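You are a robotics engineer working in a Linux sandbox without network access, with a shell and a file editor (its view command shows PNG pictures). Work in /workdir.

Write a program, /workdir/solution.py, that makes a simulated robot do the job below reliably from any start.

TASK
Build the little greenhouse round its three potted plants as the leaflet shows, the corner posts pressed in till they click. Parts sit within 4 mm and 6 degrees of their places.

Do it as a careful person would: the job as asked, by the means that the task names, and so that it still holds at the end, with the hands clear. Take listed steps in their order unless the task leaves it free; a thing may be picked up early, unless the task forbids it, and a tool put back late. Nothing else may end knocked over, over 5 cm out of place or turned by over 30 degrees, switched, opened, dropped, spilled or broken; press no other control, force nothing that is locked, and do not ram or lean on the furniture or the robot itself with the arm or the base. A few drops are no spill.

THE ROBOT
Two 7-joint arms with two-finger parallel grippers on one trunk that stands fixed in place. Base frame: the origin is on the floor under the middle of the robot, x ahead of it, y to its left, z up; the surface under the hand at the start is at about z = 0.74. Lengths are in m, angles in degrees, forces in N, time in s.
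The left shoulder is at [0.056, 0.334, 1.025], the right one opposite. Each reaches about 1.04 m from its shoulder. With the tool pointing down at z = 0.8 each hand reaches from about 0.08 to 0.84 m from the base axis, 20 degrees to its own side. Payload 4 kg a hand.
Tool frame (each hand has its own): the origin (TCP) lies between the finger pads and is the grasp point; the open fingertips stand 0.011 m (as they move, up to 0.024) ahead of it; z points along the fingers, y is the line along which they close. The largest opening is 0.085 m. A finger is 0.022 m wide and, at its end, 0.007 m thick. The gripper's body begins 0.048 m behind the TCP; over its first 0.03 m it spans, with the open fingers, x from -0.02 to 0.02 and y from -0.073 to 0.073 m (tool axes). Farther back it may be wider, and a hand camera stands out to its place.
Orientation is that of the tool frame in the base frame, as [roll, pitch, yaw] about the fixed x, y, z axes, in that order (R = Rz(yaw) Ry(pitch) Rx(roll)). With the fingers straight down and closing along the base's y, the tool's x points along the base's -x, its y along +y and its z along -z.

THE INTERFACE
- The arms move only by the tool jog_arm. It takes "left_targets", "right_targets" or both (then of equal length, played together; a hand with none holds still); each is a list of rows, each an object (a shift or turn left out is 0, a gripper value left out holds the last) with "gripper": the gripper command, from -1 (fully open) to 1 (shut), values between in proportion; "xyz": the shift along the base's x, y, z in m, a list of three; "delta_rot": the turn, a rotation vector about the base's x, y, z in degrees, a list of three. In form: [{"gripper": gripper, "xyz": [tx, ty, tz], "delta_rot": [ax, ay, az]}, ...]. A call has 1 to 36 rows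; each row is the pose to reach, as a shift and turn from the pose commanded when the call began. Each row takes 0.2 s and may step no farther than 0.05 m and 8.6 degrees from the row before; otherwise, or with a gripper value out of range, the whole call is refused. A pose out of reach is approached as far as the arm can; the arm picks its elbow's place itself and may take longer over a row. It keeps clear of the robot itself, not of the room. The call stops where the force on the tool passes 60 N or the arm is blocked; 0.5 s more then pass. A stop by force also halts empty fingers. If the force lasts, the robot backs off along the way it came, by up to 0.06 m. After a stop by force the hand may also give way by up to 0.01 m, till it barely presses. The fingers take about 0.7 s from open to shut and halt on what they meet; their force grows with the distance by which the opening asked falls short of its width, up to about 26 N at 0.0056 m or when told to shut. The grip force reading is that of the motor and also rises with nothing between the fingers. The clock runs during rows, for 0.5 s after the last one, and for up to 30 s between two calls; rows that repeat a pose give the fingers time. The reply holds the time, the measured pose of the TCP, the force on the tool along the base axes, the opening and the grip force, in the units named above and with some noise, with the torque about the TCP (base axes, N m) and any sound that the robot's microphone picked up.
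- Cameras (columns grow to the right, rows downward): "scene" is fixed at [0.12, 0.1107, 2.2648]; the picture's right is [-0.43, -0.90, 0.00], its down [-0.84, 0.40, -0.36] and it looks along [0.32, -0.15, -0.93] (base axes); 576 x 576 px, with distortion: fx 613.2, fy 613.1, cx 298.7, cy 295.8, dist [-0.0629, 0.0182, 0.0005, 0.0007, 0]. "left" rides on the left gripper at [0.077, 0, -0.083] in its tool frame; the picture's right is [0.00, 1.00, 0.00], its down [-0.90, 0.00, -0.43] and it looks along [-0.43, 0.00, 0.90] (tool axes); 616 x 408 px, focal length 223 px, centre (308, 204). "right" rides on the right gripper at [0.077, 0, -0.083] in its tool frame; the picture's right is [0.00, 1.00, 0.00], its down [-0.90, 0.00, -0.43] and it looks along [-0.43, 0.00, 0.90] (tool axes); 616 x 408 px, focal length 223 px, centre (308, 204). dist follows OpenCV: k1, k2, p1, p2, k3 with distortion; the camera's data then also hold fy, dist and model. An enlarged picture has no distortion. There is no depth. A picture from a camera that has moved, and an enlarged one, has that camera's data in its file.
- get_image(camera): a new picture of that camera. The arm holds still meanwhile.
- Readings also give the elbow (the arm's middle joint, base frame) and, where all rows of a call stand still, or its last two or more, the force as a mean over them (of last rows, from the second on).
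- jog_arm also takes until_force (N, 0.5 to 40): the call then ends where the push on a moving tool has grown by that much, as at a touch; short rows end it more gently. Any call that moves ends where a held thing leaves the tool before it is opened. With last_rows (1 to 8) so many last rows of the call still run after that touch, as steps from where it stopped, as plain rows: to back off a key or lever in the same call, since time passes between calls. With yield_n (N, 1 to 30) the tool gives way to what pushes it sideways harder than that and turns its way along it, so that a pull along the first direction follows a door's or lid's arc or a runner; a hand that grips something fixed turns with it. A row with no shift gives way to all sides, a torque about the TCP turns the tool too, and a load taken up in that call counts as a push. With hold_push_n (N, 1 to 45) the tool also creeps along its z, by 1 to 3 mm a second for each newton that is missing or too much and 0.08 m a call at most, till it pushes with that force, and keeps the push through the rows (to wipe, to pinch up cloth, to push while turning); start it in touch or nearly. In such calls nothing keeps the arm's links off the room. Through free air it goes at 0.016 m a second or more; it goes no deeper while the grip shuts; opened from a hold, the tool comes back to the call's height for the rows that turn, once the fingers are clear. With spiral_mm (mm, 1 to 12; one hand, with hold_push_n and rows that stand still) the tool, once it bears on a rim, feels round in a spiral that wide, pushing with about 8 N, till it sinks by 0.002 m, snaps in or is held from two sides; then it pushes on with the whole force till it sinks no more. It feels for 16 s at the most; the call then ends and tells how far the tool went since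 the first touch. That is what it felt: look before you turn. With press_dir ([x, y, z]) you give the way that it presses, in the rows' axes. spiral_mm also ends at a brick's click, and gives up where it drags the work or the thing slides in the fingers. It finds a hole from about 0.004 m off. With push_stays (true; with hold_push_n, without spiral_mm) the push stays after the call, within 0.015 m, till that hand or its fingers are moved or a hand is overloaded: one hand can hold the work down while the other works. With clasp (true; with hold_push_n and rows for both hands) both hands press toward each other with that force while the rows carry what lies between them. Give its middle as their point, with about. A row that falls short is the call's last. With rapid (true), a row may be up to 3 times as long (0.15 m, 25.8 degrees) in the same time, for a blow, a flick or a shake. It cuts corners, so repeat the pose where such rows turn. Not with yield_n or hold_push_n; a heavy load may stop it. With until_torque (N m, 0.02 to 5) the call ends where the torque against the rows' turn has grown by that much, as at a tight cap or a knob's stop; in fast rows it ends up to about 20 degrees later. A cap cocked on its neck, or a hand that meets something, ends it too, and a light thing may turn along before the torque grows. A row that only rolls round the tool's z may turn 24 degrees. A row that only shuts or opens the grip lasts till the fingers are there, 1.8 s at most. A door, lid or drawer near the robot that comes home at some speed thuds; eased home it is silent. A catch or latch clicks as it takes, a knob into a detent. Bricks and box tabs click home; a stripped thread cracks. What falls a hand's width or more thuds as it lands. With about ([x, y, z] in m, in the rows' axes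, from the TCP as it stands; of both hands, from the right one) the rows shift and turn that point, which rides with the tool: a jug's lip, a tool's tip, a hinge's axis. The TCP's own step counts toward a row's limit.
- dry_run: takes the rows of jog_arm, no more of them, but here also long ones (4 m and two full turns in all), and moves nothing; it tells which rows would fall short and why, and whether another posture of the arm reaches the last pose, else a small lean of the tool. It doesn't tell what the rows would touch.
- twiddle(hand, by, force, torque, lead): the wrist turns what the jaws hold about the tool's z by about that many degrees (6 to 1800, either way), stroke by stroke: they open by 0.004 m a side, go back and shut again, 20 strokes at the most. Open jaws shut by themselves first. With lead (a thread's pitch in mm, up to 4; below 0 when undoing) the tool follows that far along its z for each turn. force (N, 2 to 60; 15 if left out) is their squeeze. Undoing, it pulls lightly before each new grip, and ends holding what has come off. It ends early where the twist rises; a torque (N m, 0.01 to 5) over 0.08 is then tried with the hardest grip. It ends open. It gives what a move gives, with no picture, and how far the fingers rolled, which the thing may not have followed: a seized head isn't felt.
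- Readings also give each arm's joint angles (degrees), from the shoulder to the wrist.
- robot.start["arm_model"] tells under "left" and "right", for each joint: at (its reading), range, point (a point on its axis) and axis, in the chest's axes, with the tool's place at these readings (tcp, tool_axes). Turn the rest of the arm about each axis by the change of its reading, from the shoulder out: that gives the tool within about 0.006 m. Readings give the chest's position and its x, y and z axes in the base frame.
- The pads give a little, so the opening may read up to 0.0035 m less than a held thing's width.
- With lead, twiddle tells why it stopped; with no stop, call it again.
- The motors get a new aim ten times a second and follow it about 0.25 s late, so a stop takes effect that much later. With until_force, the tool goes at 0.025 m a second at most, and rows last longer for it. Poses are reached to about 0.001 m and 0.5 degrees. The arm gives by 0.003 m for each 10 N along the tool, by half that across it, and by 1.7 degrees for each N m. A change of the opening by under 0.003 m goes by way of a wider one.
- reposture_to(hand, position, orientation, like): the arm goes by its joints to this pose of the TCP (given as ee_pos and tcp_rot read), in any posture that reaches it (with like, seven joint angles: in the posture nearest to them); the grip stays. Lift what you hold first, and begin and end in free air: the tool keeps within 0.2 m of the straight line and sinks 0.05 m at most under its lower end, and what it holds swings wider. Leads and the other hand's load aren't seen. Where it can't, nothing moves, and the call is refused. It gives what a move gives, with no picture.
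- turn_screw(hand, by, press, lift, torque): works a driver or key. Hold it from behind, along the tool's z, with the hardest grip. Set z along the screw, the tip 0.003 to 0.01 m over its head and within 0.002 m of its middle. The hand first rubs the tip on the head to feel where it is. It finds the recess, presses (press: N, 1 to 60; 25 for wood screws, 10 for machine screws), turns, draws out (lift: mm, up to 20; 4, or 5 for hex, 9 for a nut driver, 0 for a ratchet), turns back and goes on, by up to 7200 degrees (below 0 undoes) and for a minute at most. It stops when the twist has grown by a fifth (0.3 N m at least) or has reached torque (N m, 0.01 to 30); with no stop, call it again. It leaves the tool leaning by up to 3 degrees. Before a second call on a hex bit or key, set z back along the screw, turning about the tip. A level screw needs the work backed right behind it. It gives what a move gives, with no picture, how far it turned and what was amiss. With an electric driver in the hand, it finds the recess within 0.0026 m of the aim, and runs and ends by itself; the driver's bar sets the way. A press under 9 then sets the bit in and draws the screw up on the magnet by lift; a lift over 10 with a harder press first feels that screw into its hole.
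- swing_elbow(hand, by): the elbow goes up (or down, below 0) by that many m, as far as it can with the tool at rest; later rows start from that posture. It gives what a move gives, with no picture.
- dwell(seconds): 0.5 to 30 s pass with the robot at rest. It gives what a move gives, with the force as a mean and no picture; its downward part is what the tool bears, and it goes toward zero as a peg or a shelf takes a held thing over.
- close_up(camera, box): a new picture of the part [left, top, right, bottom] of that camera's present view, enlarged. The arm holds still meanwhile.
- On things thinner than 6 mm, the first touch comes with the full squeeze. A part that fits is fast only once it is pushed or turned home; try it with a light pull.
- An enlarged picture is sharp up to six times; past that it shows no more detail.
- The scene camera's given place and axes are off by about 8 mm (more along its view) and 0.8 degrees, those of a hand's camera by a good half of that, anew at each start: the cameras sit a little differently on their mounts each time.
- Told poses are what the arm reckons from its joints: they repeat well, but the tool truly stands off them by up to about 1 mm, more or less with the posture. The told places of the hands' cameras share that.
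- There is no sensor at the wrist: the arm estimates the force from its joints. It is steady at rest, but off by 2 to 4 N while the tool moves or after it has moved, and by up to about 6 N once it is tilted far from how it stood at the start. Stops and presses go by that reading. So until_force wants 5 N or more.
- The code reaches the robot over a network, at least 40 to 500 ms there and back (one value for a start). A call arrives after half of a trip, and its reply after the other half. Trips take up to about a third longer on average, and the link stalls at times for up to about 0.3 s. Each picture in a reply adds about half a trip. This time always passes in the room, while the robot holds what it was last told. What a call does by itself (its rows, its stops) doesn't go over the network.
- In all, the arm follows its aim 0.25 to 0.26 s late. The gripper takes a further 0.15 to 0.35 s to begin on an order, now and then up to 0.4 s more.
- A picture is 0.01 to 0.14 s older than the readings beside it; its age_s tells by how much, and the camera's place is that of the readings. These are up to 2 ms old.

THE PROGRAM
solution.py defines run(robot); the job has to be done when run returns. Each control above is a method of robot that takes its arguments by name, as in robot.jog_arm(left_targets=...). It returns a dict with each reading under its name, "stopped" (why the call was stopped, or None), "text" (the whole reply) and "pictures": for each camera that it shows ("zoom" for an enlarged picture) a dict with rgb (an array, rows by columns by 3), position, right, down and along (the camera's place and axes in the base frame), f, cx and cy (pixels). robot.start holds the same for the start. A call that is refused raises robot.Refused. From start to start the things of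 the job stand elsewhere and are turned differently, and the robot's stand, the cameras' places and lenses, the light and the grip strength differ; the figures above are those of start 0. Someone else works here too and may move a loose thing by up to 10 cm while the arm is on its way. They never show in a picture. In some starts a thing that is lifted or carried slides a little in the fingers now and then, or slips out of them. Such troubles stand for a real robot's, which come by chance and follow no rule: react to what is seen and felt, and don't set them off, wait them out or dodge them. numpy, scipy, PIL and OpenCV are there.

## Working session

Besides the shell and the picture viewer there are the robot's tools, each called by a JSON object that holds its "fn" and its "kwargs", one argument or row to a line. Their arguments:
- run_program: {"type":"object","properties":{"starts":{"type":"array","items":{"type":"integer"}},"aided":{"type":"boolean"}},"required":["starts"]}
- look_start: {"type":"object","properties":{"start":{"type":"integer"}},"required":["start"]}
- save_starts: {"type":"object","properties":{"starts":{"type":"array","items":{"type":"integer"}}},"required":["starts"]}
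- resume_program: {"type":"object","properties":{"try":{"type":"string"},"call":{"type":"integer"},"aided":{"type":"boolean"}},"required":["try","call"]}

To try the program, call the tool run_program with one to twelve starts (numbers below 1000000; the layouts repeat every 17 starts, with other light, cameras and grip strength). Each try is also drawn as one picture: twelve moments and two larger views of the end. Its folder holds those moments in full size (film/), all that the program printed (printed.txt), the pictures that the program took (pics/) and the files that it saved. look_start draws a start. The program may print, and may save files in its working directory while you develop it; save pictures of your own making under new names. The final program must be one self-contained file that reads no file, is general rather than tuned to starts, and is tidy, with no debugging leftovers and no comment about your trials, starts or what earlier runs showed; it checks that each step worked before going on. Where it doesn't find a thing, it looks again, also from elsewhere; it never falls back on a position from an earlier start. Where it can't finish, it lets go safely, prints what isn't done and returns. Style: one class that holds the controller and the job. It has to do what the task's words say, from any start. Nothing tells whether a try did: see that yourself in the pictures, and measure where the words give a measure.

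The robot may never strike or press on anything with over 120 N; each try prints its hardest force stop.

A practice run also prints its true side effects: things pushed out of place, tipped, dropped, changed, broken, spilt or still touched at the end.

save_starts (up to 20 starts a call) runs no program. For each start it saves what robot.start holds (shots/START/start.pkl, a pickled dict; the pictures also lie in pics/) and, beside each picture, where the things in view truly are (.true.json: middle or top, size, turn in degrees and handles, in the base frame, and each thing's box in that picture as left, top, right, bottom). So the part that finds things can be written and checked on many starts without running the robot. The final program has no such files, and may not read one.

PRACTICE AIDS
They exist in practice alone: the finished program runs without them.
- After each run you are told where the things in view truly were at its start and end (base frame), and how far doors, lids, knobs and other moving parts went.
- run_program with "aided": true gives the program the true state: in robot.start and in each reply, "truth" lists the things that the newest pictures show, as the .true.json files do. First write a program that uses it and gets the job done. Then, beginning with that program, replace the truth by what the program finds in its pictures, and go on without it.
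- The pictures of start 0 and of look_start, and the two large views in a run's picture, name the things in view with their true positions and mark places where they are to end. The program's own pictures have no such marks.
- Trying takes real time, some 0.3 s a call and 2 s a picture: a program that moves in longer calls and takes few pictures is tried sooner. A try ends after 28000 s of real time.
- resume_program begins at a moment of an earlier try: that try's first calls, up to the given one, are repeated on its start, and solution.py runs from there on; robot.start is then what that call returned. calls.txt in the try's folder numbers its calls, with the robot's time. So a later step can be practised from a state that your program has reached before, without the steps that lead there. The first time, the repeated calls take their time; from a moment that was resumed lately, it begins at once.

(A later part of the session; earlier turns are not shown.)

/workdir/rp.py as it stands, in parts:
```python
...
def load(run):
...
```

View /workdir/runs/011_start50/film.png

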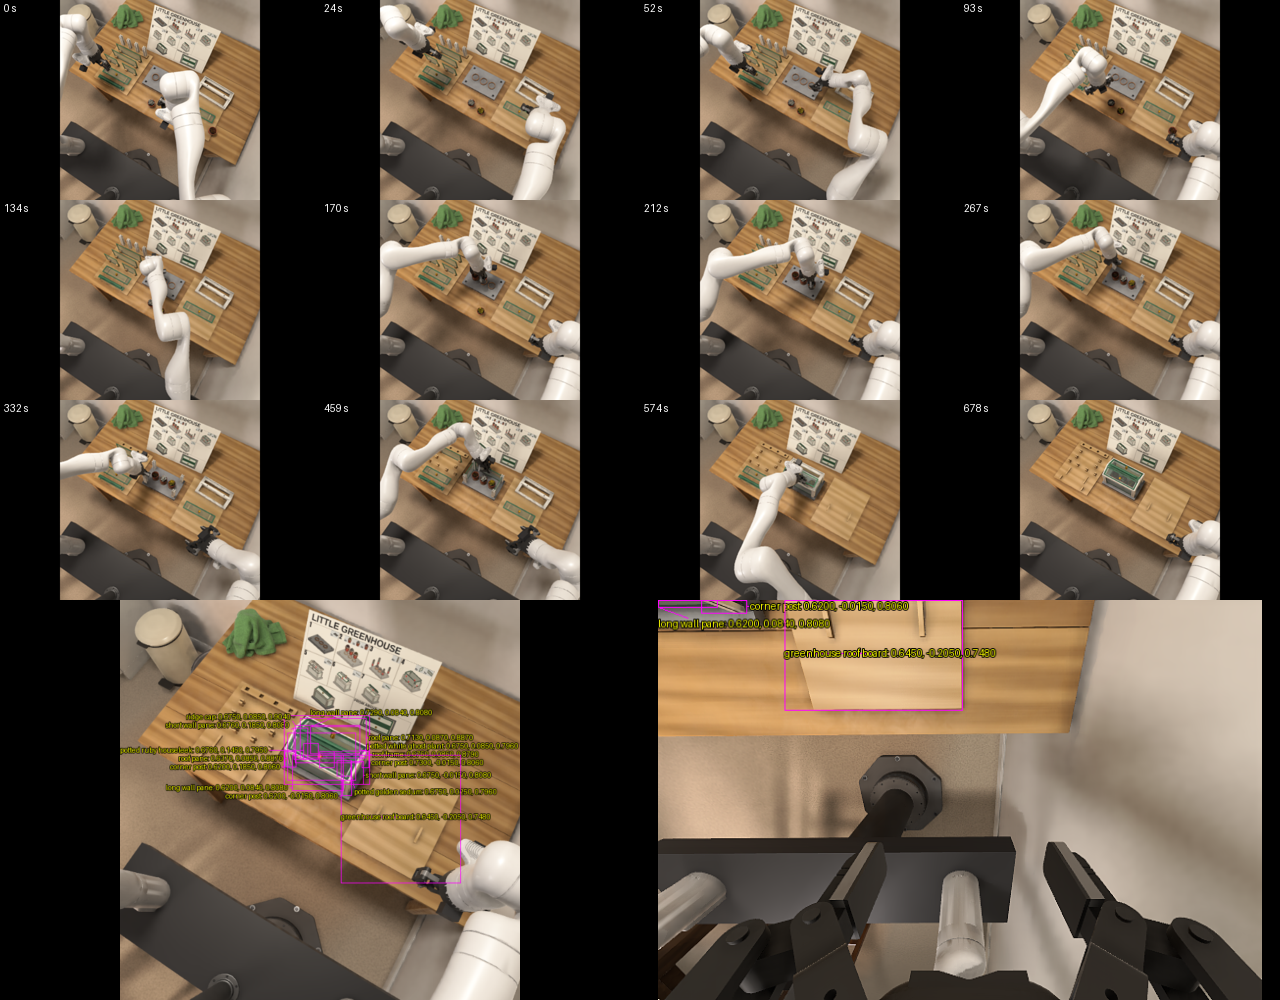

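```bash
cd /workdir && cat > t23.py <<'E'
import pickle,sys,numpy as np
# when did a thing move? usage: run name-part
st,log=pickle.load(open(f'runs/{sys.argv[1]}/log.pkl','rb'))
last={}
def items(T):
    if isinstance(T,dict): return [t for x in T.values() for t in x]
    return T or []
for i,r in [(0,st)]+[(i+1,l[2]) for i,l in enumerate(log)]:
    if isinstance(r,str): continue
    for t in items(r.get('truth')):
        if sys.argv[2] in t['name']:
            k=t['name']; v=(tuple(np.round(t['centre'],3)),t['yaw'],t['tilt'])
            if last.get(k)!=v: print(i,r.get('time_s'),k,*v[0],v[1:]); last[k]=v
E
python3 t23.py 011_start48 board; grep -n "^#" runs/011_start48/dev.txt | cut -c1-150 | grep -v examine
```

```text
0 0.0 greenhouse pane board 0.595 0.43 0.755 (-90.0, 0)
5 12.2 greenhouse roof board 0.607 -0.143 0.748 (-91.0, 0)
1:#4 t=7 survey wall -0.48499999999999976
4:#65 t=91 survey frame[ 757 -206  748] post[733 400 765] post[733 341 766] post[733 460 765] post[733 521 765] pot[ 465 -379  740] pot[483  75 741] p
5:#65 t=91 potted ruby houseleek: right cost 0.8 lean 22 yaw -60>30 from [ 464.7 -378.8  739.9] 
16:#89 t=138 potted white ghost plant: left cost 0.5 lean 12 yaw 60>-60 from [448.8 204.5 739.5] 
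27:#113 t=174 potted golden sedum: left cost 0.3 lean 12 yaw -0>-60 from [482.6  75.2 741.3] 
38:#136 t=203 far right post: left cost 0.2 lean 12 yaw 0>0 from [733.1 520.7 765. ] 
48:#156 t=233 far left post: left cost 0.2 lean 12 yaw 0>0 from [733.  460.4 765.2] 
58:#176 t=260 near right post: left cost 0.2 lean 12 yaw -0>0 from [733.  400.2 765.3] 
68:#196 t=288 near left post: left cost 0.2 lean 12 yaw -0>0 from [733.1 340.5 765.7] 
78:#216 t=314 right wall pane: left cost 1.6 lean 12 yaw -90>0 from [580.5 500.8 748. ] 
91:#245 t=359 left wall pane: left cost 1.6 lean 12 yaw 90>0 from [579.9 360.  748.3] 
104:#273 t=399 far wall pane: left cost 0.9 lean 12 yaw 90>-90 from [679.6 430.3 748.4] 
117:#302 t=442 near wall pane: left cost 0.9 lean 12 yaw -90>-90 from [630.2 430.6 748.4] 
130:#330 t=479 roof frame: right cost 3.8 lean 30 yaw 19>90 from [ 757.1 -206.1  748.4] 
141:#354 t=516 far roof pane: left cost 0.9 lean 0 yaw 0>0 from [515.3 430.2 755.8] 
152:#378 t=552 near roof pane: left cost 3.6 lean 30 yaw -100>0 from [516.5 -75.5 753.8] 
164:#407 t=596 ridge cap: left cost 1.4 lean 12 yaw 90>-90 from [451.7 430.  762.2] 
```

{"fn": "run_program", "kwargs": {
  "starts": [34,35,36,37,38,39,40,41,44,45,46,47],
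  "aided": true
}}

```text
start 34: the program ran to its end; ended at 703 s after 438 calls; force stops 0; side effects: none; picture: runs/012_start34/film.png
truly, at the start (base frame, m): potted ruby houseleek middle [0.561, -0.459, 0.773], turned -71.0 degrees; potted white ghost plant middle [0.486, -0.224, 0.783], turned -126.0 degrees; potted golden sedum middle [0.528, -0.099, 0.774], turned -64.0 degrees; long wall pane middle [0.673, 0.286, 0.795], turned -90.0 degrees; long wall pane middle [0.723, 0.286, 0.795], turned -90.0 degrees; short wall pane middle [0.622, 0.356, 0.795], turned -90.0 degrees; short wall pane middle [0.623, 0.216, 0.795], turned -90.0 degrees; roof frame middle [0.779, -0.366, 0.771], turned -38.0 degrees; roof pane middle [0.552, 0.322, 0.766], turned -85.0 degrees; roof pane middle [0.61, -0.305, 0.766], turned -90.0 degrees; ridge cap middle [0.49, 0.053, 0.754], turned -88.0 degrees; corner post middle [0.777, 0.376, 0.809], turned -90.0 degrees; corner post middle [0.777, 0.316, 0.809], turned -90.0 degrees; corner post middle [0.777, 0.256, 0.809], turned -90.0 degrees; corner post middle [0.777, 0.196, 0.809], turned -90.0 degrees; greenhouse pane board middle [0.639, 0.286, 0.755], turned -90.0 degrees
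truly, at the end (base frame, m): potted ruby houseleek middle [0.675, 0.045, 0.795], turned -101.0 degrees; potted white ghost plant middle [0.675, -0.015, 0.796], turned -35.0 degrees; potted golden sedum middle [0.675, -0.075, 0.796], turned -124.0 degrees; long wall pane middle [0.731, -0.016, 0.808], turned -90.0 degrees; long wall pane middle [0.62, -0.016, 0.808], turned -90.0 degrees; short wall pane middle [0.676, -0.116, 0.808], turned -180.0 degrees; short wall pane middle [0.676, 0.084, 0.808], turned 0.0 degrees; roof frame middle [0.674, -0.015, 0.879], turned 90.0 degrees; roof pane middle [0.712, -0.015, 0.887], turned -90.0 degrees; roof pane middle [0.636, -0.014, 0.887], turned -90.0 degrees; ridge cap middle [0.675, -0.014, 0.904], turned -90.0 degrees; corner post middle [0.73, 0.085, 0.806], turned -90.0 degrees; corner post middle [0.62, -0.115, 0.806], turned -90.0 degrees; corner post middle [0.62, 0.085, 0.806], turned -90.0 degrees; corner post middle [0.73, -0.115, 0.806], turned -90.0 degrees; greenhouse roof board middle [0.645, -0.305, 0.748], turned -90.0 degrees
The greenhouse is built.

start 35: the program ran to its end; ended at 706 s after 459 calls; force stops 0; side effects: none; picture: runs/012_start35/film.png
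truly, at the start (base frame, m): potted ruby houseleek middle [0.475, -0.277, 0.782], turned -129.0 degrees; potted white ghost plant middle [0.46, -0.128, 0.762], turned -142.0 degrees; potted golden sedum middle [0.53, -0.454, 0.774], turned -144.0 degrees; long wall pane middle [0.629, 0.28, 0.795], turned -90.0 degrees; long wall pane middle [0.679, 0.28, 0.795], turned -90.0 degrees; short wall pane middle [0.579, 0.35, 0.795], turned -90.0 degrees; short wall pane middle [0.579, 0.21, 0.795], turned -90.0 degrees; roof frame middle [0.694, -0.282, 0.771], turned 93.0 degrees; roof pane middle [0.515, 0.28, 0.766], turned -90.0 degrees; roof pane middle [0.448, -0.466, 0.756], turned 87.0 degrees; ridge cap middle [0.452, 0.28, 0.765], turned -90.0 degrees; corner post middle [0.733, 0.37, 0.809], turned -90.0 degrees; corner post middle [0.733, 0.31, 0.809], turned -90.0 degrees; corner post middle [0.733, 0.25, 0.809], turned -90.0 degrees; corner post middle [0.733, 0.19, 0.809], turned -90.0 degrees; greenhouse pane board middle [0.595, 0.28, 0.755], turned -90.0 degrees
truly, at the end (base frame, m): potted ruby houseleek middle [0.625, 0.045, 0.795], turned -70.0 degrees; potted white ghost plant middle [0.626, -0.016, 0.796], turned -100.0 degrees; potted golden sedum middle [0.625, -0.075, 0.796], turned -114.0 degrees; long wall pane middle [0.571, -0.014, 0.808], turned -90.0 degrees; long wall pane middle [0.681, -0.016, 0.808], turned -90.0 degrees; short wall pane middle [0.626, -0.115, 0.808], turned 180.0 degrees; short wall pane middle [0.625, 0.085, 0.808], turned -180.0 degrees; roof frame middle [0.624, -0.016, 0.879], turned -90.0 degrees; roof pane middle [0.586, -0.016, 0.887], turned -90.0 degrees; roof pane middle [0.663, -0.015, 0.887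], turned -90.0 degrees; ridge cap middle [0.624, -0.016, 0.904], turned -90.0 degrees; corner post middle [0.57, 0.085, 0.806], turned -90.0 degrees; corner post middle [0.68, 0.085, 0.806], turned -90.0 degrees; corner post middle [0.57, -0.115, 0.806], turned -90.0 degrees; corner post middle [0.68, -0.115, 0.806], turned -90.0 degrees; greenhouse roof board middle [0.595, -0.305, 0.748], turned -90.0 degrees
The greenhouse is built.

start 36: the program ran to its end; ended at 785 s after 532 calls; force stops 0; side effects: none; picture: runs/012_start36/film.png
truly, at the start (base frame, m): potted ruby houseleek middle [0.362, -0.147, 0.773], turned 16.0 degrees; potted white ghost plant middle [0.446, -0.096, 0.774], turned 68.0 degrees; potted golden sedum middle [0.382, -0.3, 0.783], turned 3.0 degrees; long wall pane middle [0.576, 0.295, 0.795], turned -93.0 degrees; long wall pane middle [0.626, 0.292, 0.795], turned -93.0 degrees; short wall pane middle [0.53, 0.367, 0.795], turned -93.0 degrees; short wall pane middle [0.523, 0.227, 0.795], turned -93.0 degrees; roof frame middle [0.687, -0.388, 0.77], turned -79.0 degrees; roof pane middle [0.449, 0.337, 0.764], turned 86.0 degrees; roof pane middle [0.51, -0.305, 0.766], turned -90.0 degrees; ridge cap middle [0.349, 0.127, 0.754], turned -90.0 degrees; corner post middle [0.685, 0.379, 0.809], turned -93.0 degrees; corner post middle [0.682, 0.319, 0.809], turned -93.0 degrees; corner post middle [0.679, 0.259, 0.809], turned -93.0 degrees; corner post middle [0.676, 0.199, 0.809], turned -93.0 degrees; slate base middle [0.575, -0.015, 0.756], turned -90.0 degrees
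truly, at the end (base frame, m): potted ruby houseleek middle [0.576, 0.045, 0.795], turned 16.0 degrees; potted white ghost plant middle [0.575, -0.015, 0.796], turned 8.0 degrees; potted golden sedum middle [0.575, -0.075, 0.796], turned 33.0 degrees; long wall pane middle [0.52, -0.016, 0.808], turned 90.0 degrees; long wall pane middle [0.63, -0.015, 0.808], turned 90.0 degrees; short wall pane middle [0.576, 0.085, 0.808], turned 180.0 degrees; short wall pane middle [0.575, -0.116, 0.808], turned -180.0 degrees; roof frame middle [0.574, -0.014, 0.879], turned 90.0 degrees; roof pane middle [0.612, -0.013, 0.887], turned 90.0 degrees; roof pane middle [0.536, -0.014, 0.887], turned -90.0 degrees; ridge cap middle [0.575, -0.015, 0.904], turned -90.0 degrees; corner post middle [0.63, -0.115, 0.806], turned -90.0 degrees; corner post middle [0.63, 0.085, 0.806], turned -90.0 degrees; corner post middle [0.52, -0.115, 0.806], turned -90.0 degrees; corner post middle [0.52, 0.085, 0.806], turned -90.0 degrees; greenhouse roof board middle [0.545, -0.305, 0.748], turned -90.0 degrees
potted ruby houseleek: it is not where it was expected
near wall pane: it slipped out of the fingers
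The greenhouse is built.

start 37: the program ran to its end; ended at 635 s after 440 calls; force stops 0; side effects: none; picture: runs/012_start37/film.png
truly, at the start (base frame, m): potted ruby houseleek middle [0.525, -0.358, 0.773], turned -78.0 degrees; potted white ghost plant middle [0.48, 0.029, 0.774], turned -93.0 degrees; potted golden sedum middle [0.443, -0.183, 0.783], turned 104.0 degrees; long wall pane middle [0.629, 0.38, 0.795], turned -90.0 degrees; long wall pane middle [0.679, 0.38, 0.795], turned -90.0 degrees; short wall pane middle [0.579, 0.45, 0.795], turned -90.0 degrees; short wall pane middle [0.579, 0.31, 0.795], turned -90.0 degrees; roof frame middle [0.734, -0.276, 0.771], turned 169.0 degrees; roof pane middle [0.515, 0.38, 0.766], turned -90.0 degrees; roof pane middle [0.56, -0.205, 0.766], turned -90.0 degrees; ridge cap middle [0.451, 0.312, 0.765], turned -98.0 degrees; corner post middle [0.733, 0.47, 0.809], turned -90.0 degrees; corner post middle [0.733, 0.41, 0.809], turned -90.0 degrees; corner post middle [0.733, 0.35, 0.809], turned -90.0 degrees; corner post middle [0.733, 0.29, 0.809], turned -90.0 degrees; greenhouse roof board middle [0.595, -0.205, 0.748], turned -90.0 degrees
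truly, at the end (base frame, m): potted ruby houseleek middle [0.625, 0.145, 0.795], turned -17.0 degrees; potted white ghost plant middle [0.626, 0.085, 0.796], turned -33.0 degrees; potted golden sedum middle [0.625, 0.025, 0.796], turned -166.0 degrees; long wall pane middle [0.571, 0.085, 0.808], turned -90.0 degrees; long wall pane middle [0.68, 0.085, 0.808], turned 90.0 degrees; short wall pane middle [0.626, 0.185, 0.808], turned -180.0 degrees; short wall pane middle [0.626, -0.015, 0.808], turned -180.0 degrees; roof frame middle [0.625, 0.085, 0.879], turned -90.0 degrees; roof pane middle [0.663, 0.086, 0.887], turned -90.0 degrees; roof pane middle [0.587, 0.085, 0.887], turned -90.0 degrees; ridge cap middle [0.625, 0.084, 0.904], turned 90.0 degrees; corner post middle [0.68, 0.185, 0.806], turned -90.0 degrees; corner post middle [0.57, 0.185, 0.806], turned -90.0 degrees; corner post middle [0.57, -0.015, 0.806], turned -90.0 degrees; corner post middle [0.68, -0.015, 0.806], turned -90.0 degrees; greenhouse roof board middle [0.595, -0.205, 0.748], turned -90.0 degrees
The greenhouse is built.

start 38: the program ran to its end; ended at 706 s after 495 calls; force stops 0; side effects: none; picture: runs/012_start38/film.png
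truly, at the start (base frame, m): potted ruby houseleek middle [0.443, -0.279, 0.782], turned 128.0 degrees; potted white ghost plant middle [0.474, 0.0, 0.774], turned 48.0 degrees; potted golden sedum middle [0.474, -0.094, 0.774], turned 6.0 degrees; long wall pane middle [0.629, 0.28, 0.795], turned -90.0 degrees; long wall pane middle [0.679, 0.28, 0.795], turned -90.0 degrees; short wall pane middle [0.579, 0.35, 0.795], turned -90.0 degrees; short wall pane middle [0.579, 0.21, 0.795], turned -90.0 degrees; roof frame middle [0.672, -0.366, 0.771], turned 85.0 degrees; roof pane middle [0.515, 0.28, 0.766], turned -90.0 degrees; roof pane middle [0.56, -0.305, 0.766], turned -90.0 degrees; ridge cap middle [0.452, 0.28, 0.765], turned -90.0 degrees; corner post middle [0.733, 0.37, 0.809], turned -90.0 degrees; corner post middle [0.733, 0.31, 0.809], turned -90.0 degrees; corner post middle [0.733, 0.25, 0.809], turned -90.0 degrees; corner post middle [0.733, 0.19, 0.809], turned -90.0 degrees; slate base middle [0.625, -0.015, 0.756], turned -90.0 degrees
truly, at the end (base frame, m): potted ruby houseleek middle [0.625, 0.045, 0.795], turned -172.0 degrees; potted white ghost plant middle [0.626, -0.015, 0.796], turned -4.0 degrees; potted golden sedum middle [0.625, -0.075, 0.796], turned -54.0 degrees; long wall pane middle [0.57, -0.016, 0.808], turned -90.0 degrees; long wall pane middle [0.68, -0.016, 0.808], turned 90.0 degrees; short wall pane middle [0.626, 0.084, 0.808], turned 180.0 degrees; short wall pane middle [0.625, -0.116, 0.808], turned -180.0 degrees; roof frame middle [0.626, -0.016, 0.879], turned 90.0 degrees; roof pane middle [0.588, -0.016, 0.887], turned -90.0 degrees; roof pane middle [0.664, -0.014, 0.887], turned -90.0 degrees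; ridge cap middle [0.626, -0.016, 0.904], turned -90.0 degrees; corner post middle [0.57, -0.115, 0.806], turned -90.0 degrees; corner post middle [0.68, 0.085, 0.806], turned -90.0 degrees; corner post middle [0.57, 0.085, 0.806], turned -90.0 degrees; corner post middle [0.68, -0.115, 0.806], turned -90.0 degrees; greenhouse roof board middle [0.595, -0.305, 0.748], turned -90.0 degrees
potted white ghost plant: it is not where it was expected
The greenhouse is built.

start 39: the program ran to its end; ended at 667 s after 451 calls; force stops 0; side effects: none; picture: runs/012_start39/film.png
truly, at the start (base frame, m): potted ruby houseleek middle [0.395, -0.315, 0.782], turned 17.0 degrees; potted white ghost plant middle [0.707, 0.084, 0.774], turned -55.0 degrees; potted golden sedum middle [0.416, 0.095, 0.774], turned -33.0 degrees; long wall pane middle [0.579, 0.38, 0.795], turned -90.0 degrees; long wall pane middle [0.629, 0.38, 0.795], turned -90.0 degrees; short wall pane middle [0.529, 0.45, 0.795], turned -90.0 degrees; short wall pane middle [0.529, 0.31, 0.795], turned -90.0 degrees; roof frame middle [0.635, -0.205, 0.771], turned -90.0 degrees; roof pane middle [0.465, 0.38, 0.766], turned -90.0 degrees; roof pane middle [0.514, -0.348, 0.759], turned 97.0 degrees; ridge cap middle [0.402, 0.38, 0.765], turned -90.0 degrees; corner post middle [0.683, 0.47, 0.809], turned -90.0 degrees; corner post middle [0.683, 0.41, 0.809], turned -90.0 degrees; corner post middle [0.683, 0.35, 0.809], turned -90.0 degrees; corner post middle [0.683, 0.29, 0.809], turned -90.0 degrees; greenhouse roof board middle [0.545, -0.205, 0.748], turned -90.0 degrees
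truly, at the end (base frame, m): potted ruby houseleek middle [0.575, 0.145, 0.795], turned -73.0 degrees; potted white ghost plant middle [0.574, 0.085, 0.796], turned -55.0 degrees; potted golden sedum middle [0.574, 0.025, 0.796], turned -93.0 degrees; long wall pane middle [0.63, 0.085, 0.808], turned 90.0 degrees; long wall pane middle [0.521, 0.086, 0.808], turned 90.0 degrees; short wall pane middle [0.576, 0.185, 0.808], turned 0.0 degrees; short wall pane middle [0.575, -0.015, 0.808], turned 0.0 degrees; roof frame middle [0.575, 0.085, 0.879], turned -90.0 degrees; roof pane middle [0.537, 0.086, 0.887], turned -90.0 degrees; roof pane middle [0.613, 0.087, 0.887], turned -90.0 degrees; ridge cap middle [0.576, 0.085, 0.904], turned 90.0 degrees; corner post middle [0.52, 0.185, 0.806], turned -90.0 degrees; corner post middle [0.63, 0.185, 0.806], turned -90.0 degrees; corner post middle [0.63, -0.015, 0.806], turned -90.0 degrees; corner post middle [0.52, -0.015, 0.806], turned -90.0 degrees; greenhouse roof board middle [0.545, -0.205, 0.748], turned -90.0 degrees
The greenhouse is built.

start 40: the program ran to its end; ended at 695 s after 441 calls; force stops 0; side effects: none; picture: runs/012_start40/film.png
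truly, at the start (base frame, m): potted ruby houseleek middle [0.445, -0.296, 0.782], turned -118.0 degrees; potted white ghost plant middle [0.457, 0.005, 0.774], turned 49.0 degrees; potted golden sedum middle [0.473, 0.135, 0.774], turned -119.0 degrees; long wall pane middle [0.628, 0.389, 0.795], turned -92.0 degrees; long wall pane middle [0.678, 0.387, 0.795], turned -92.0 degrees; short wall pane middle [0.58, 0.461, 0.795], turned -92.0 degrees; short wall pane middle [0.575, 0.321, 0.795], turned -92.0 degrees; roof frame middle [0.734, -0.283, 0.771], turned 159.0 degrees; roof pane middle [0.514, 0.393, 0.766], turned -92.0 degrees; roof pane middle [0.56, -0.205, 0.766], turned -90.0 degrees; ridge cap middle [0.451, 0.395, 0.765], turned -92.0 degrees; corner post middle [0.735, 0.475, 0.809], turned -92.0 degrees; corner post middle [0.733, 0.415, 0.809], turned -92.0 degrees; corner post middle [0.73, 0.355, 0.809], turned -92.0 degrees; corner post middle [0.728, 0.295, 0.809], turned -92.0 degrees; greenhouse roof board middle [0.595, -0.205, 0.748], turned -90.0 degrees
truly, at the end (base frame, m): potted ruby houseleek middle [0.625, 0.146, 0.795], turned -58.0 degrees; potted white ghost plant middle [0.625, 0.085, 0.796], turned 109.0 degrees; potted golden sedum middle [0.624, 0.025, 0.796], turned -59.0 degrees; long wall pane middle [0.681, 0.085, 0.808], turned 90.0 degrees; long wall pane middle [0.57, 0.085, 0.808], turned -90.0 degrees; short wall pane middle [0.625, -0.015, 0.808], turned 180.0 degrees; short wall pane middle [0.625, 0.185, 0.808], turned 180.0 degrees; roof frame middle [0.625, 0.085, 0.879], turned -90.0 degrees; roof pane middle [0.663, 0.084, 0.887], turned -90.0 degrees; roof pane middle [0.587, 0.086, 0.887],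 turned -90.0 degrees; ridge cap middle [0.625, 0.085, 0.904], turned 90.0 degrees; corner post middle [0.57, 0.185, 0.806], turned -90.0 degrees; corner post middle [0.57, -0.015, 0.806], turned -90.0 degrees; corner post middle [0.68, 0.185, 0.806], turned -90.0 degrees; corner post middle [0.68, -0.015, 0.806], turned -91.0 degrees; greenhouse roof board middle [0.595, -0.205, 0.748], turned -90.0 degrees
The greenhouse is built.

start 41: the program ran to its end; ended at 665 s after 451 calls; force stops 0; side effects: none; picture: runs/012_start41/film.png
truly, at the start (base frame, m): potted ruby houseleek middle [0.434, -0.336, 0.782], turned -23.0 degrees; potted white ghost plant middle [0.694, -0.202, 0.783], turned 91.0 degrees; potted golden sedum middle [0.462, -0.086, 0.774], turned 149.0 degrees; long wall pane middle [0.629, 0.28, 0.795], turned -90.0 degrees; long wall pane middle [0.679, 0.28, 0.795], turned -90.0 degrees; short wall pane middle [0.579, 0.35, 0.795], turned -90.0 degrees; short wall pane middle [0.579, 0.21, 0.795], turned -90.0 degrees; roof frame middle [0.744, -0.375, 0.771], turned 176.0 degrees; roof pane middle [0.515, 0.28, 0.766], turned -90.0 degrees; roof pane middle [0.567, -0.254, 0.765], turned 94.0 degrees; ridge cap middle [0.452, 0.28, 0.765], turned -90.0 degrees; corner post middle [0.733, 0.37, 0.809], turned -90.0 degrees; corner post middle [0.733, 0.31, 0.809], turned -90.0 degrees; corner post middle [0.733, 0.25, 0.809], turned -90.0 degrees; corner post middle [0.733, 0.19, 0.809], turned -90.0 degrees; greenhouse roof board middle [0.595, -0.305, 0.748], turned -90.0 degrees
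truly, at the end (base frame, m): potted ruby houseleek middle [0.625, 0.045, 0.795], turned -120.0 degrees; potted white ghost plant middle [0.626, -0.016, 0.796], turned 156.0 degrees; potted golden sedum middle [0.625, -0.075, 0.796], turned 89.0 degrees; long wall pane middle [0.57, -0.015, 0.808], turned 90.0 degrees; long wall pane middle [0.68, -0.016, 0.808], turned -90.0 degrees; short wall pane middle [0.625, -0.116, 0.808], turned 180.0 degrees; short wall pane middle [0.626, 0.085, 0.808], turned 180.0 degrees; roof frame middle [0.625, -0.015, 0.879], turned -90.0 degrees; roof pane middle [0.587, -0.014, 0.887], turned -90.0 degrees; roof pane middle [0.663, -0.015, 0.887], turned 90.0 degrees; ridge cap middle [0.625, -0.014, 0.904], turned -90.0 degrees; corner post middle [0.57, -0.115, 0.806], turned -90.0 degrees; corner post middle [0.57, 0.085, 0.806], turned -90.0 degrees; corner post middle [0.68, 0.085, 0.806], turned -90.0 degrees; corner post middle [0.68, -0.115, 0.806], turned -90.0 degrees; greenhouse roof board middle [0.595, -0.305, 0.748], turned -90.0 degrees
The greenhouse is built.

start 44: the program ran to its end; ended at 892 s after 634 calls; force stops 0; side effects: none; picture: runs/012_start44/film.png
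truly, at the start (base frame, m): potted ruby houseleek middle [0.485, -0.389, 0.762], turned 167.0 degrees; potted white ghost plant middle [0.759, -0.013, 0.774], turned -166.0 degrees; potted golden sedum middle [0.659, -0.141, 0.783], turned -75.0 degrees; long wall pane middle [0.629, 0.38, 0.795], turned -90.0 degrees; long wall pane middle [0.679, 0.38, 0.795], turned -90.0 degrees; short wall pane middle [0.579, 0.45, 0.795], turned -90.0 degrees; short wall pane middle [0.579, 0.31, 0.795], turned -90.0 degrees; roof frame middle [0.752, -0.281, 0.771], turned -162.0 degrees; roof pane middle [0.515, 0.38, 0.766], turned -90.0 degrees; roof pane middle [0.499, -0.19, 0.758], turned -88.0 degrees; ridge cap middle [0.422, 0.253, 0.751], turned -77.0 degrees; corner post middle [0.733, 0.47, 0.809], turned -90.0 degrees; corner post middle [0.733, 0.41, 0.809], turned -90.0 degrees; corner post middle [0.733, 0.35, 0.809], turned -90.0 degrees; corner post middle [0.733, 0.29, 0.809], turned -90.0 degrees; greenhouse roof board middle [0.622, -0.204, 0.748], turned -89.0 degrees
truly, at the end (base frame, m): potted ruby houseleek middle [0.625, 0.145, 0.795], turned -147.0 degrees; potted white ghost plant middle [0.625, 0.085, 0.796], turned -106.0 degrees; potted golden sedum middle [0.625, 0.024, 0.796], turned -16.0 degrees; long wall pane middle [0.681, 0.085, 0.808], turned -90.0 degrees; long wall pane middle [0.57, 0.085, 0.808], turned 90.0 degrees; short wall pane middle [0.625, 0.185, 0.808], turned 180.0 degrees; short wall pane middle [0.625, -0.015, 0.808], turned 0.0 degrees; roof frame middle [0.626, 0.085, 0.879], turned -90.0 degrees; roof pane middle [0.587, 0.086, 0.887], turned -90.0 degrees; roof pane middle [0.664, 0.085, 0.887], turned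 -90.0 degrees; ridge cap middle [0.422, 0.253, 0.751], turned -77.0 degrees; corner post middle [0.57, -0.015, 0.806], turned -90.0 degrees; corner post middle [0.57, 0.185, 0.806], turned -90.0 degrees; corner post middle [0.68, 0.185, 0.806], turned -90.0 degrees; corner post middle [0.68, -0.015, 0.806], turned -90.0 degrees; greenhouse roof board middle [0.622, -0.204, 0.748], turned -89.0 degrees
ridge cap: no hand can take it to its place
ridge cap: no hand can take it to its place
ridge cap: no hand can take it to its place
ridge cap: no hand can take it to its place
ridge cap: no hand can take it to its place
ridge cap: no hand can take it to its place
Not done: ridge cap

start 45: the program ran to its end; ended at 679 s after 455 calls; force stops 0; side effects: none; picture: runs/012_start45/film.png
truly, at the start (base frame, m): potted ruby houseleek middle [0.431, -0.379, 0.762], turned -4.0 degrees; potted white ghost plant middle [0.429, 0.024, 0.774], turned -146.0 degrees; potted golden sedum middle [0.385, -0.234, 0.783], turned 43.0 degrees; long wall pane middle [0.579, 0.38, 0.795], turned -90.0 degrees; long wall pane middle [0.629, 0.38, 0.795], turned -90.0 degrees; short wall pane middle [0.529, 0.45, 0.795], turned -90.0 degrees; short wall pane middle [0.529, 0.31, 0.795], turned -90.0 degrees; roof frame middle [0.626, -0.263, 0.771], turned 97.0 degrees; roof pane middle [0.465, 0.38, 0.766], turned -90.0 degrees; roof pane middle [0.51, -0.205, 0.766], turned -90.0 degrees; ridge cap middle [0.402, 0.38, 0.765], turned -90.0 degrees; corner post middle [0.683, 0.47, 0.809], turned -90.0 degrees; corner post middle [0.683, 0.41, 0.809], turned -90.0 degrees; corner post middle [0.683, 0.35, 0.809], turned -90.0 degrees; corner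 post middle [0.683, 0.29, 0.809], turned -90.0 degrees; greenhouse pane board middle [0.545, 0.38, 0.755], turned -90.0 degrees
truly, at the end (base frame, m): potted ruby houseleek middle [0.575, 0.145, 0.795], turned 102.0 degrees; potted white ghost plant middle [0.575, 0.085, 0.796], turned 154.0 degrees; potted golden sedum middle [0.575, 0.025, 0.796], turned 42.0 degrees; long wall pane middle [0.631, 0.083, 0.808], turned -90.0 degrees; long wall pane middle [0.521, 0.086, 0.808], turned -90.0 degrees; short wall pane middle [0.575, -0.015, 0.808], turned 180.0 degrees; short wall pane middle [0.575, 0.186, 0.808], turned 0.0 degrees; roof frame middle [0.575, 0.085, 0.879], turned -90.0 degrees; roof pane middle [0.613, 0.086, 0.887], turned -90.0 degrees; roof pane middle [0.537, 0.086, 0.887], turned -90.0 degrees; ridge cap middle [0.575, 0.085, 0.904], turned 90.0 degrees; corner post middle [0.52, -0.015, 0.806], turned -90.0 degrees; corner post middle [0.63, -0.015, 0.806], turned -90.0 degrees; corner post middle [0.52, 0.185, 0.806], turned -89.0 degrees; corner post middle [0.63, 0.185, 0.806], turned -90.0 degrees; greenhouse roof board middle [0.545, -0.205, 0.748], turned -90.0 degrees
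The greenhouse is built.

start 46: the program ran to its end; ended at 784 s after 455 calls; force stops 0; side effects: none; picture: runs/012_start46/film.png
truly, at the start (base frame, m): potted ruby houseleek middle [0.46, -0.173, 0.773], turned 148.0 degrees; potted white ghost plant middle [0.52, -0.302, 0.783], turned 54.0 degrees; potted golden sedum middle [0.576, -0.489, 0.762], turned 173.0 degrees; long wall pane middle [0.679, 0.28, 0.795], turned -90.0 degrees; long wall pane middle [0.729, 0.28, 0.795], turned -90.0 degrees; short wall pane middle [0.629, 0.35, 0.795], turned -90.0 degrees; short wall pane middle [0.629, 0.21, 0.795], turned -90.0 degrees; roof frame middle [0.747, -0.362, 0.771], turned 98.0 degrees; roof pane middle [0.565, 0.28, 0.766], turned -90.0 degrees; roof pane middle [0.61, -0.305, 0.766], turned -90.0 degrees; ridge cap middle [0.464, 0.348, 0.754], turned -88.0 degrees; corner post middle [0.783, 0.37, 0.809], turned -90.0 degrees; corner post middle [0.783, 0.31, 0.809], turned -90.0 degrees; corner post middle [0.783, 0.25, 0.809], turned -90.0 degrees; corner post middle [0.783, 0.19, 0.809], turned -90.0 degrees; slate base middle [0.675, -0.015, 0.756], turned -90.0 degrees
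truly, at the end (base frame, m): potted ruby houseleek middle [0.675, 0.045, 0.795], turned 148.0 degrees; potted white ghost plant middle [0.675, -0.015, 0.796], turned 174.0 degrees; potted golden sedum middle [0.675, -0.076, 0.796], turned -18.0 degrees; long wall pane middle [0.73, -0.016, 0.808], turned -90.0 degrees; long wall pane middle [0.619, -0.017, 0.808], turned -90.0 degrees; short wall pane middle [0.676, -0.116, 0.808], turned 180.0 degrees; short wall pane middle [0.675, 0.085, 0.808], turned 0.0 degrees; roof frame middle [0.674, -0.015, 0.879], turned -90.0 degrees; roof pane middle [0.712, -0.013, 0.887], turned -90.0 degrees; roof pane middle [0.636, -0.014, 0.887], turned -90.0 degrees; ridge cap middle [0.674, -0.015, 0.904], turned -90.0 degrees; corner post middle [0.73, 0.085, 0.806], turned -90.0 degrees; corner post middle [0.62, -0.115, 0.806], turned -90.0 degrees; corner post middle [0.62, 0.085, 0.806], turned -90.0 degrees; corner post middle [0.73, -0.115, 0.806], turned -90.0 degrees; greenhouse roof board middle [0.645, -0.305, 0.748], turned -90.0 degrees
The greenhouse is built.

start 47: the program ran to its end; ended at 750 s after 447 calls; force stops 0; side effects: none; picture: runs/012_start47/film.png
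truly, at the start (base frame, m): potted ruby houseleek middle [0.395, -0.374, 0.782], turned 140.0 degrees; potted white ghost plant middle [0.425, -0.068, 0.774], turned -116.0 degrees; potted golden sedum middle [0.493, -0.408, 0.774], turned -2.0 degrees; long wall pane middle [0.579, 0.33, 0.795], turned -90.0 degrees; long wall pane middle [0.629, 0.33, 0.795], turned -90.0 degrees; short wall pane middle [0.529, 0.4, 0.795], turned -90.0 degrees; short wall pane middle [0.529, 0.26, 0.795], turned -90.0 degrees; roof frame middle [0.635, -0.255, 0.771], turned -90.0 degrees; roof pane middle [0.465, 0.33, 0.766], turned -90.0 degrees; roof pane middle [0.441, -0.236, 0.758], turned 176.0 degrees; ridge cap middle [0.403, 0.106, 0.754], turned -62.0 degrees; corner post middle [0.683, 0.42, 0.809], turned -90.0 degrees; corner post middle [0.683, 0.36, 0.809], turned -90.0 degrees; corner post middle [0.683, 0.3, 0.809], turned -90.0 degrees; corner post middle [0.683, 0.24, 0.809], turned -90.0 degrees; greenhouse roof board middle [0.545, -0.255, 0.748], turned -90.0 degrees
truly, at the end (base frame, m): potted ruby houseleek middle [0.575, 0.095, 0.795], turned -130.0 degrees; potted white ghost plant middle [0.575, 0.035, 0.796], turned -176.0 degrees; potted golden sedum middle [0.575, -0.024, 0.796], turned -2.0 degrees; long wall pane middle [0.521, 0.034, 0.808], turned 90.0 degrees; long wall pane middle [0.63, 0.035, 0.808], turned 90.0 degrees; short wall pane middle [0.575, -0.066, 0.808], turned 0.0 degrees; short wall pane middle [0.576, 0.136, 0.808], turned 180.0 degrees; roof frame middle [0.576, 0.036, 0.879], turned 90.0 degrees; roof pane middle [0.537, 0.035, 0.887], turned -90.0 degrees; roof pane middle [0.614, 0.036, 0.887], turned -90.0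 degrees; ridge cap middle [0.575, 0.036, 0.904], turned 90.0 degrees; corner post middle [0.52, 0.135, 0.806], turned -90.0 degrees; corner post middle [0.63, -0.065, 0.806], turned -90.0 degrees; corner post middle [0.63, 0.135, 0.806], turned -89.0 degrees; corner post middle [0.52, -0.065, 0.806], turned -90.0 degrees; greenhouse roof board middle [0.545, -0.255, 0.748], turned -90.0 degrees
The greenhouse is built.
```

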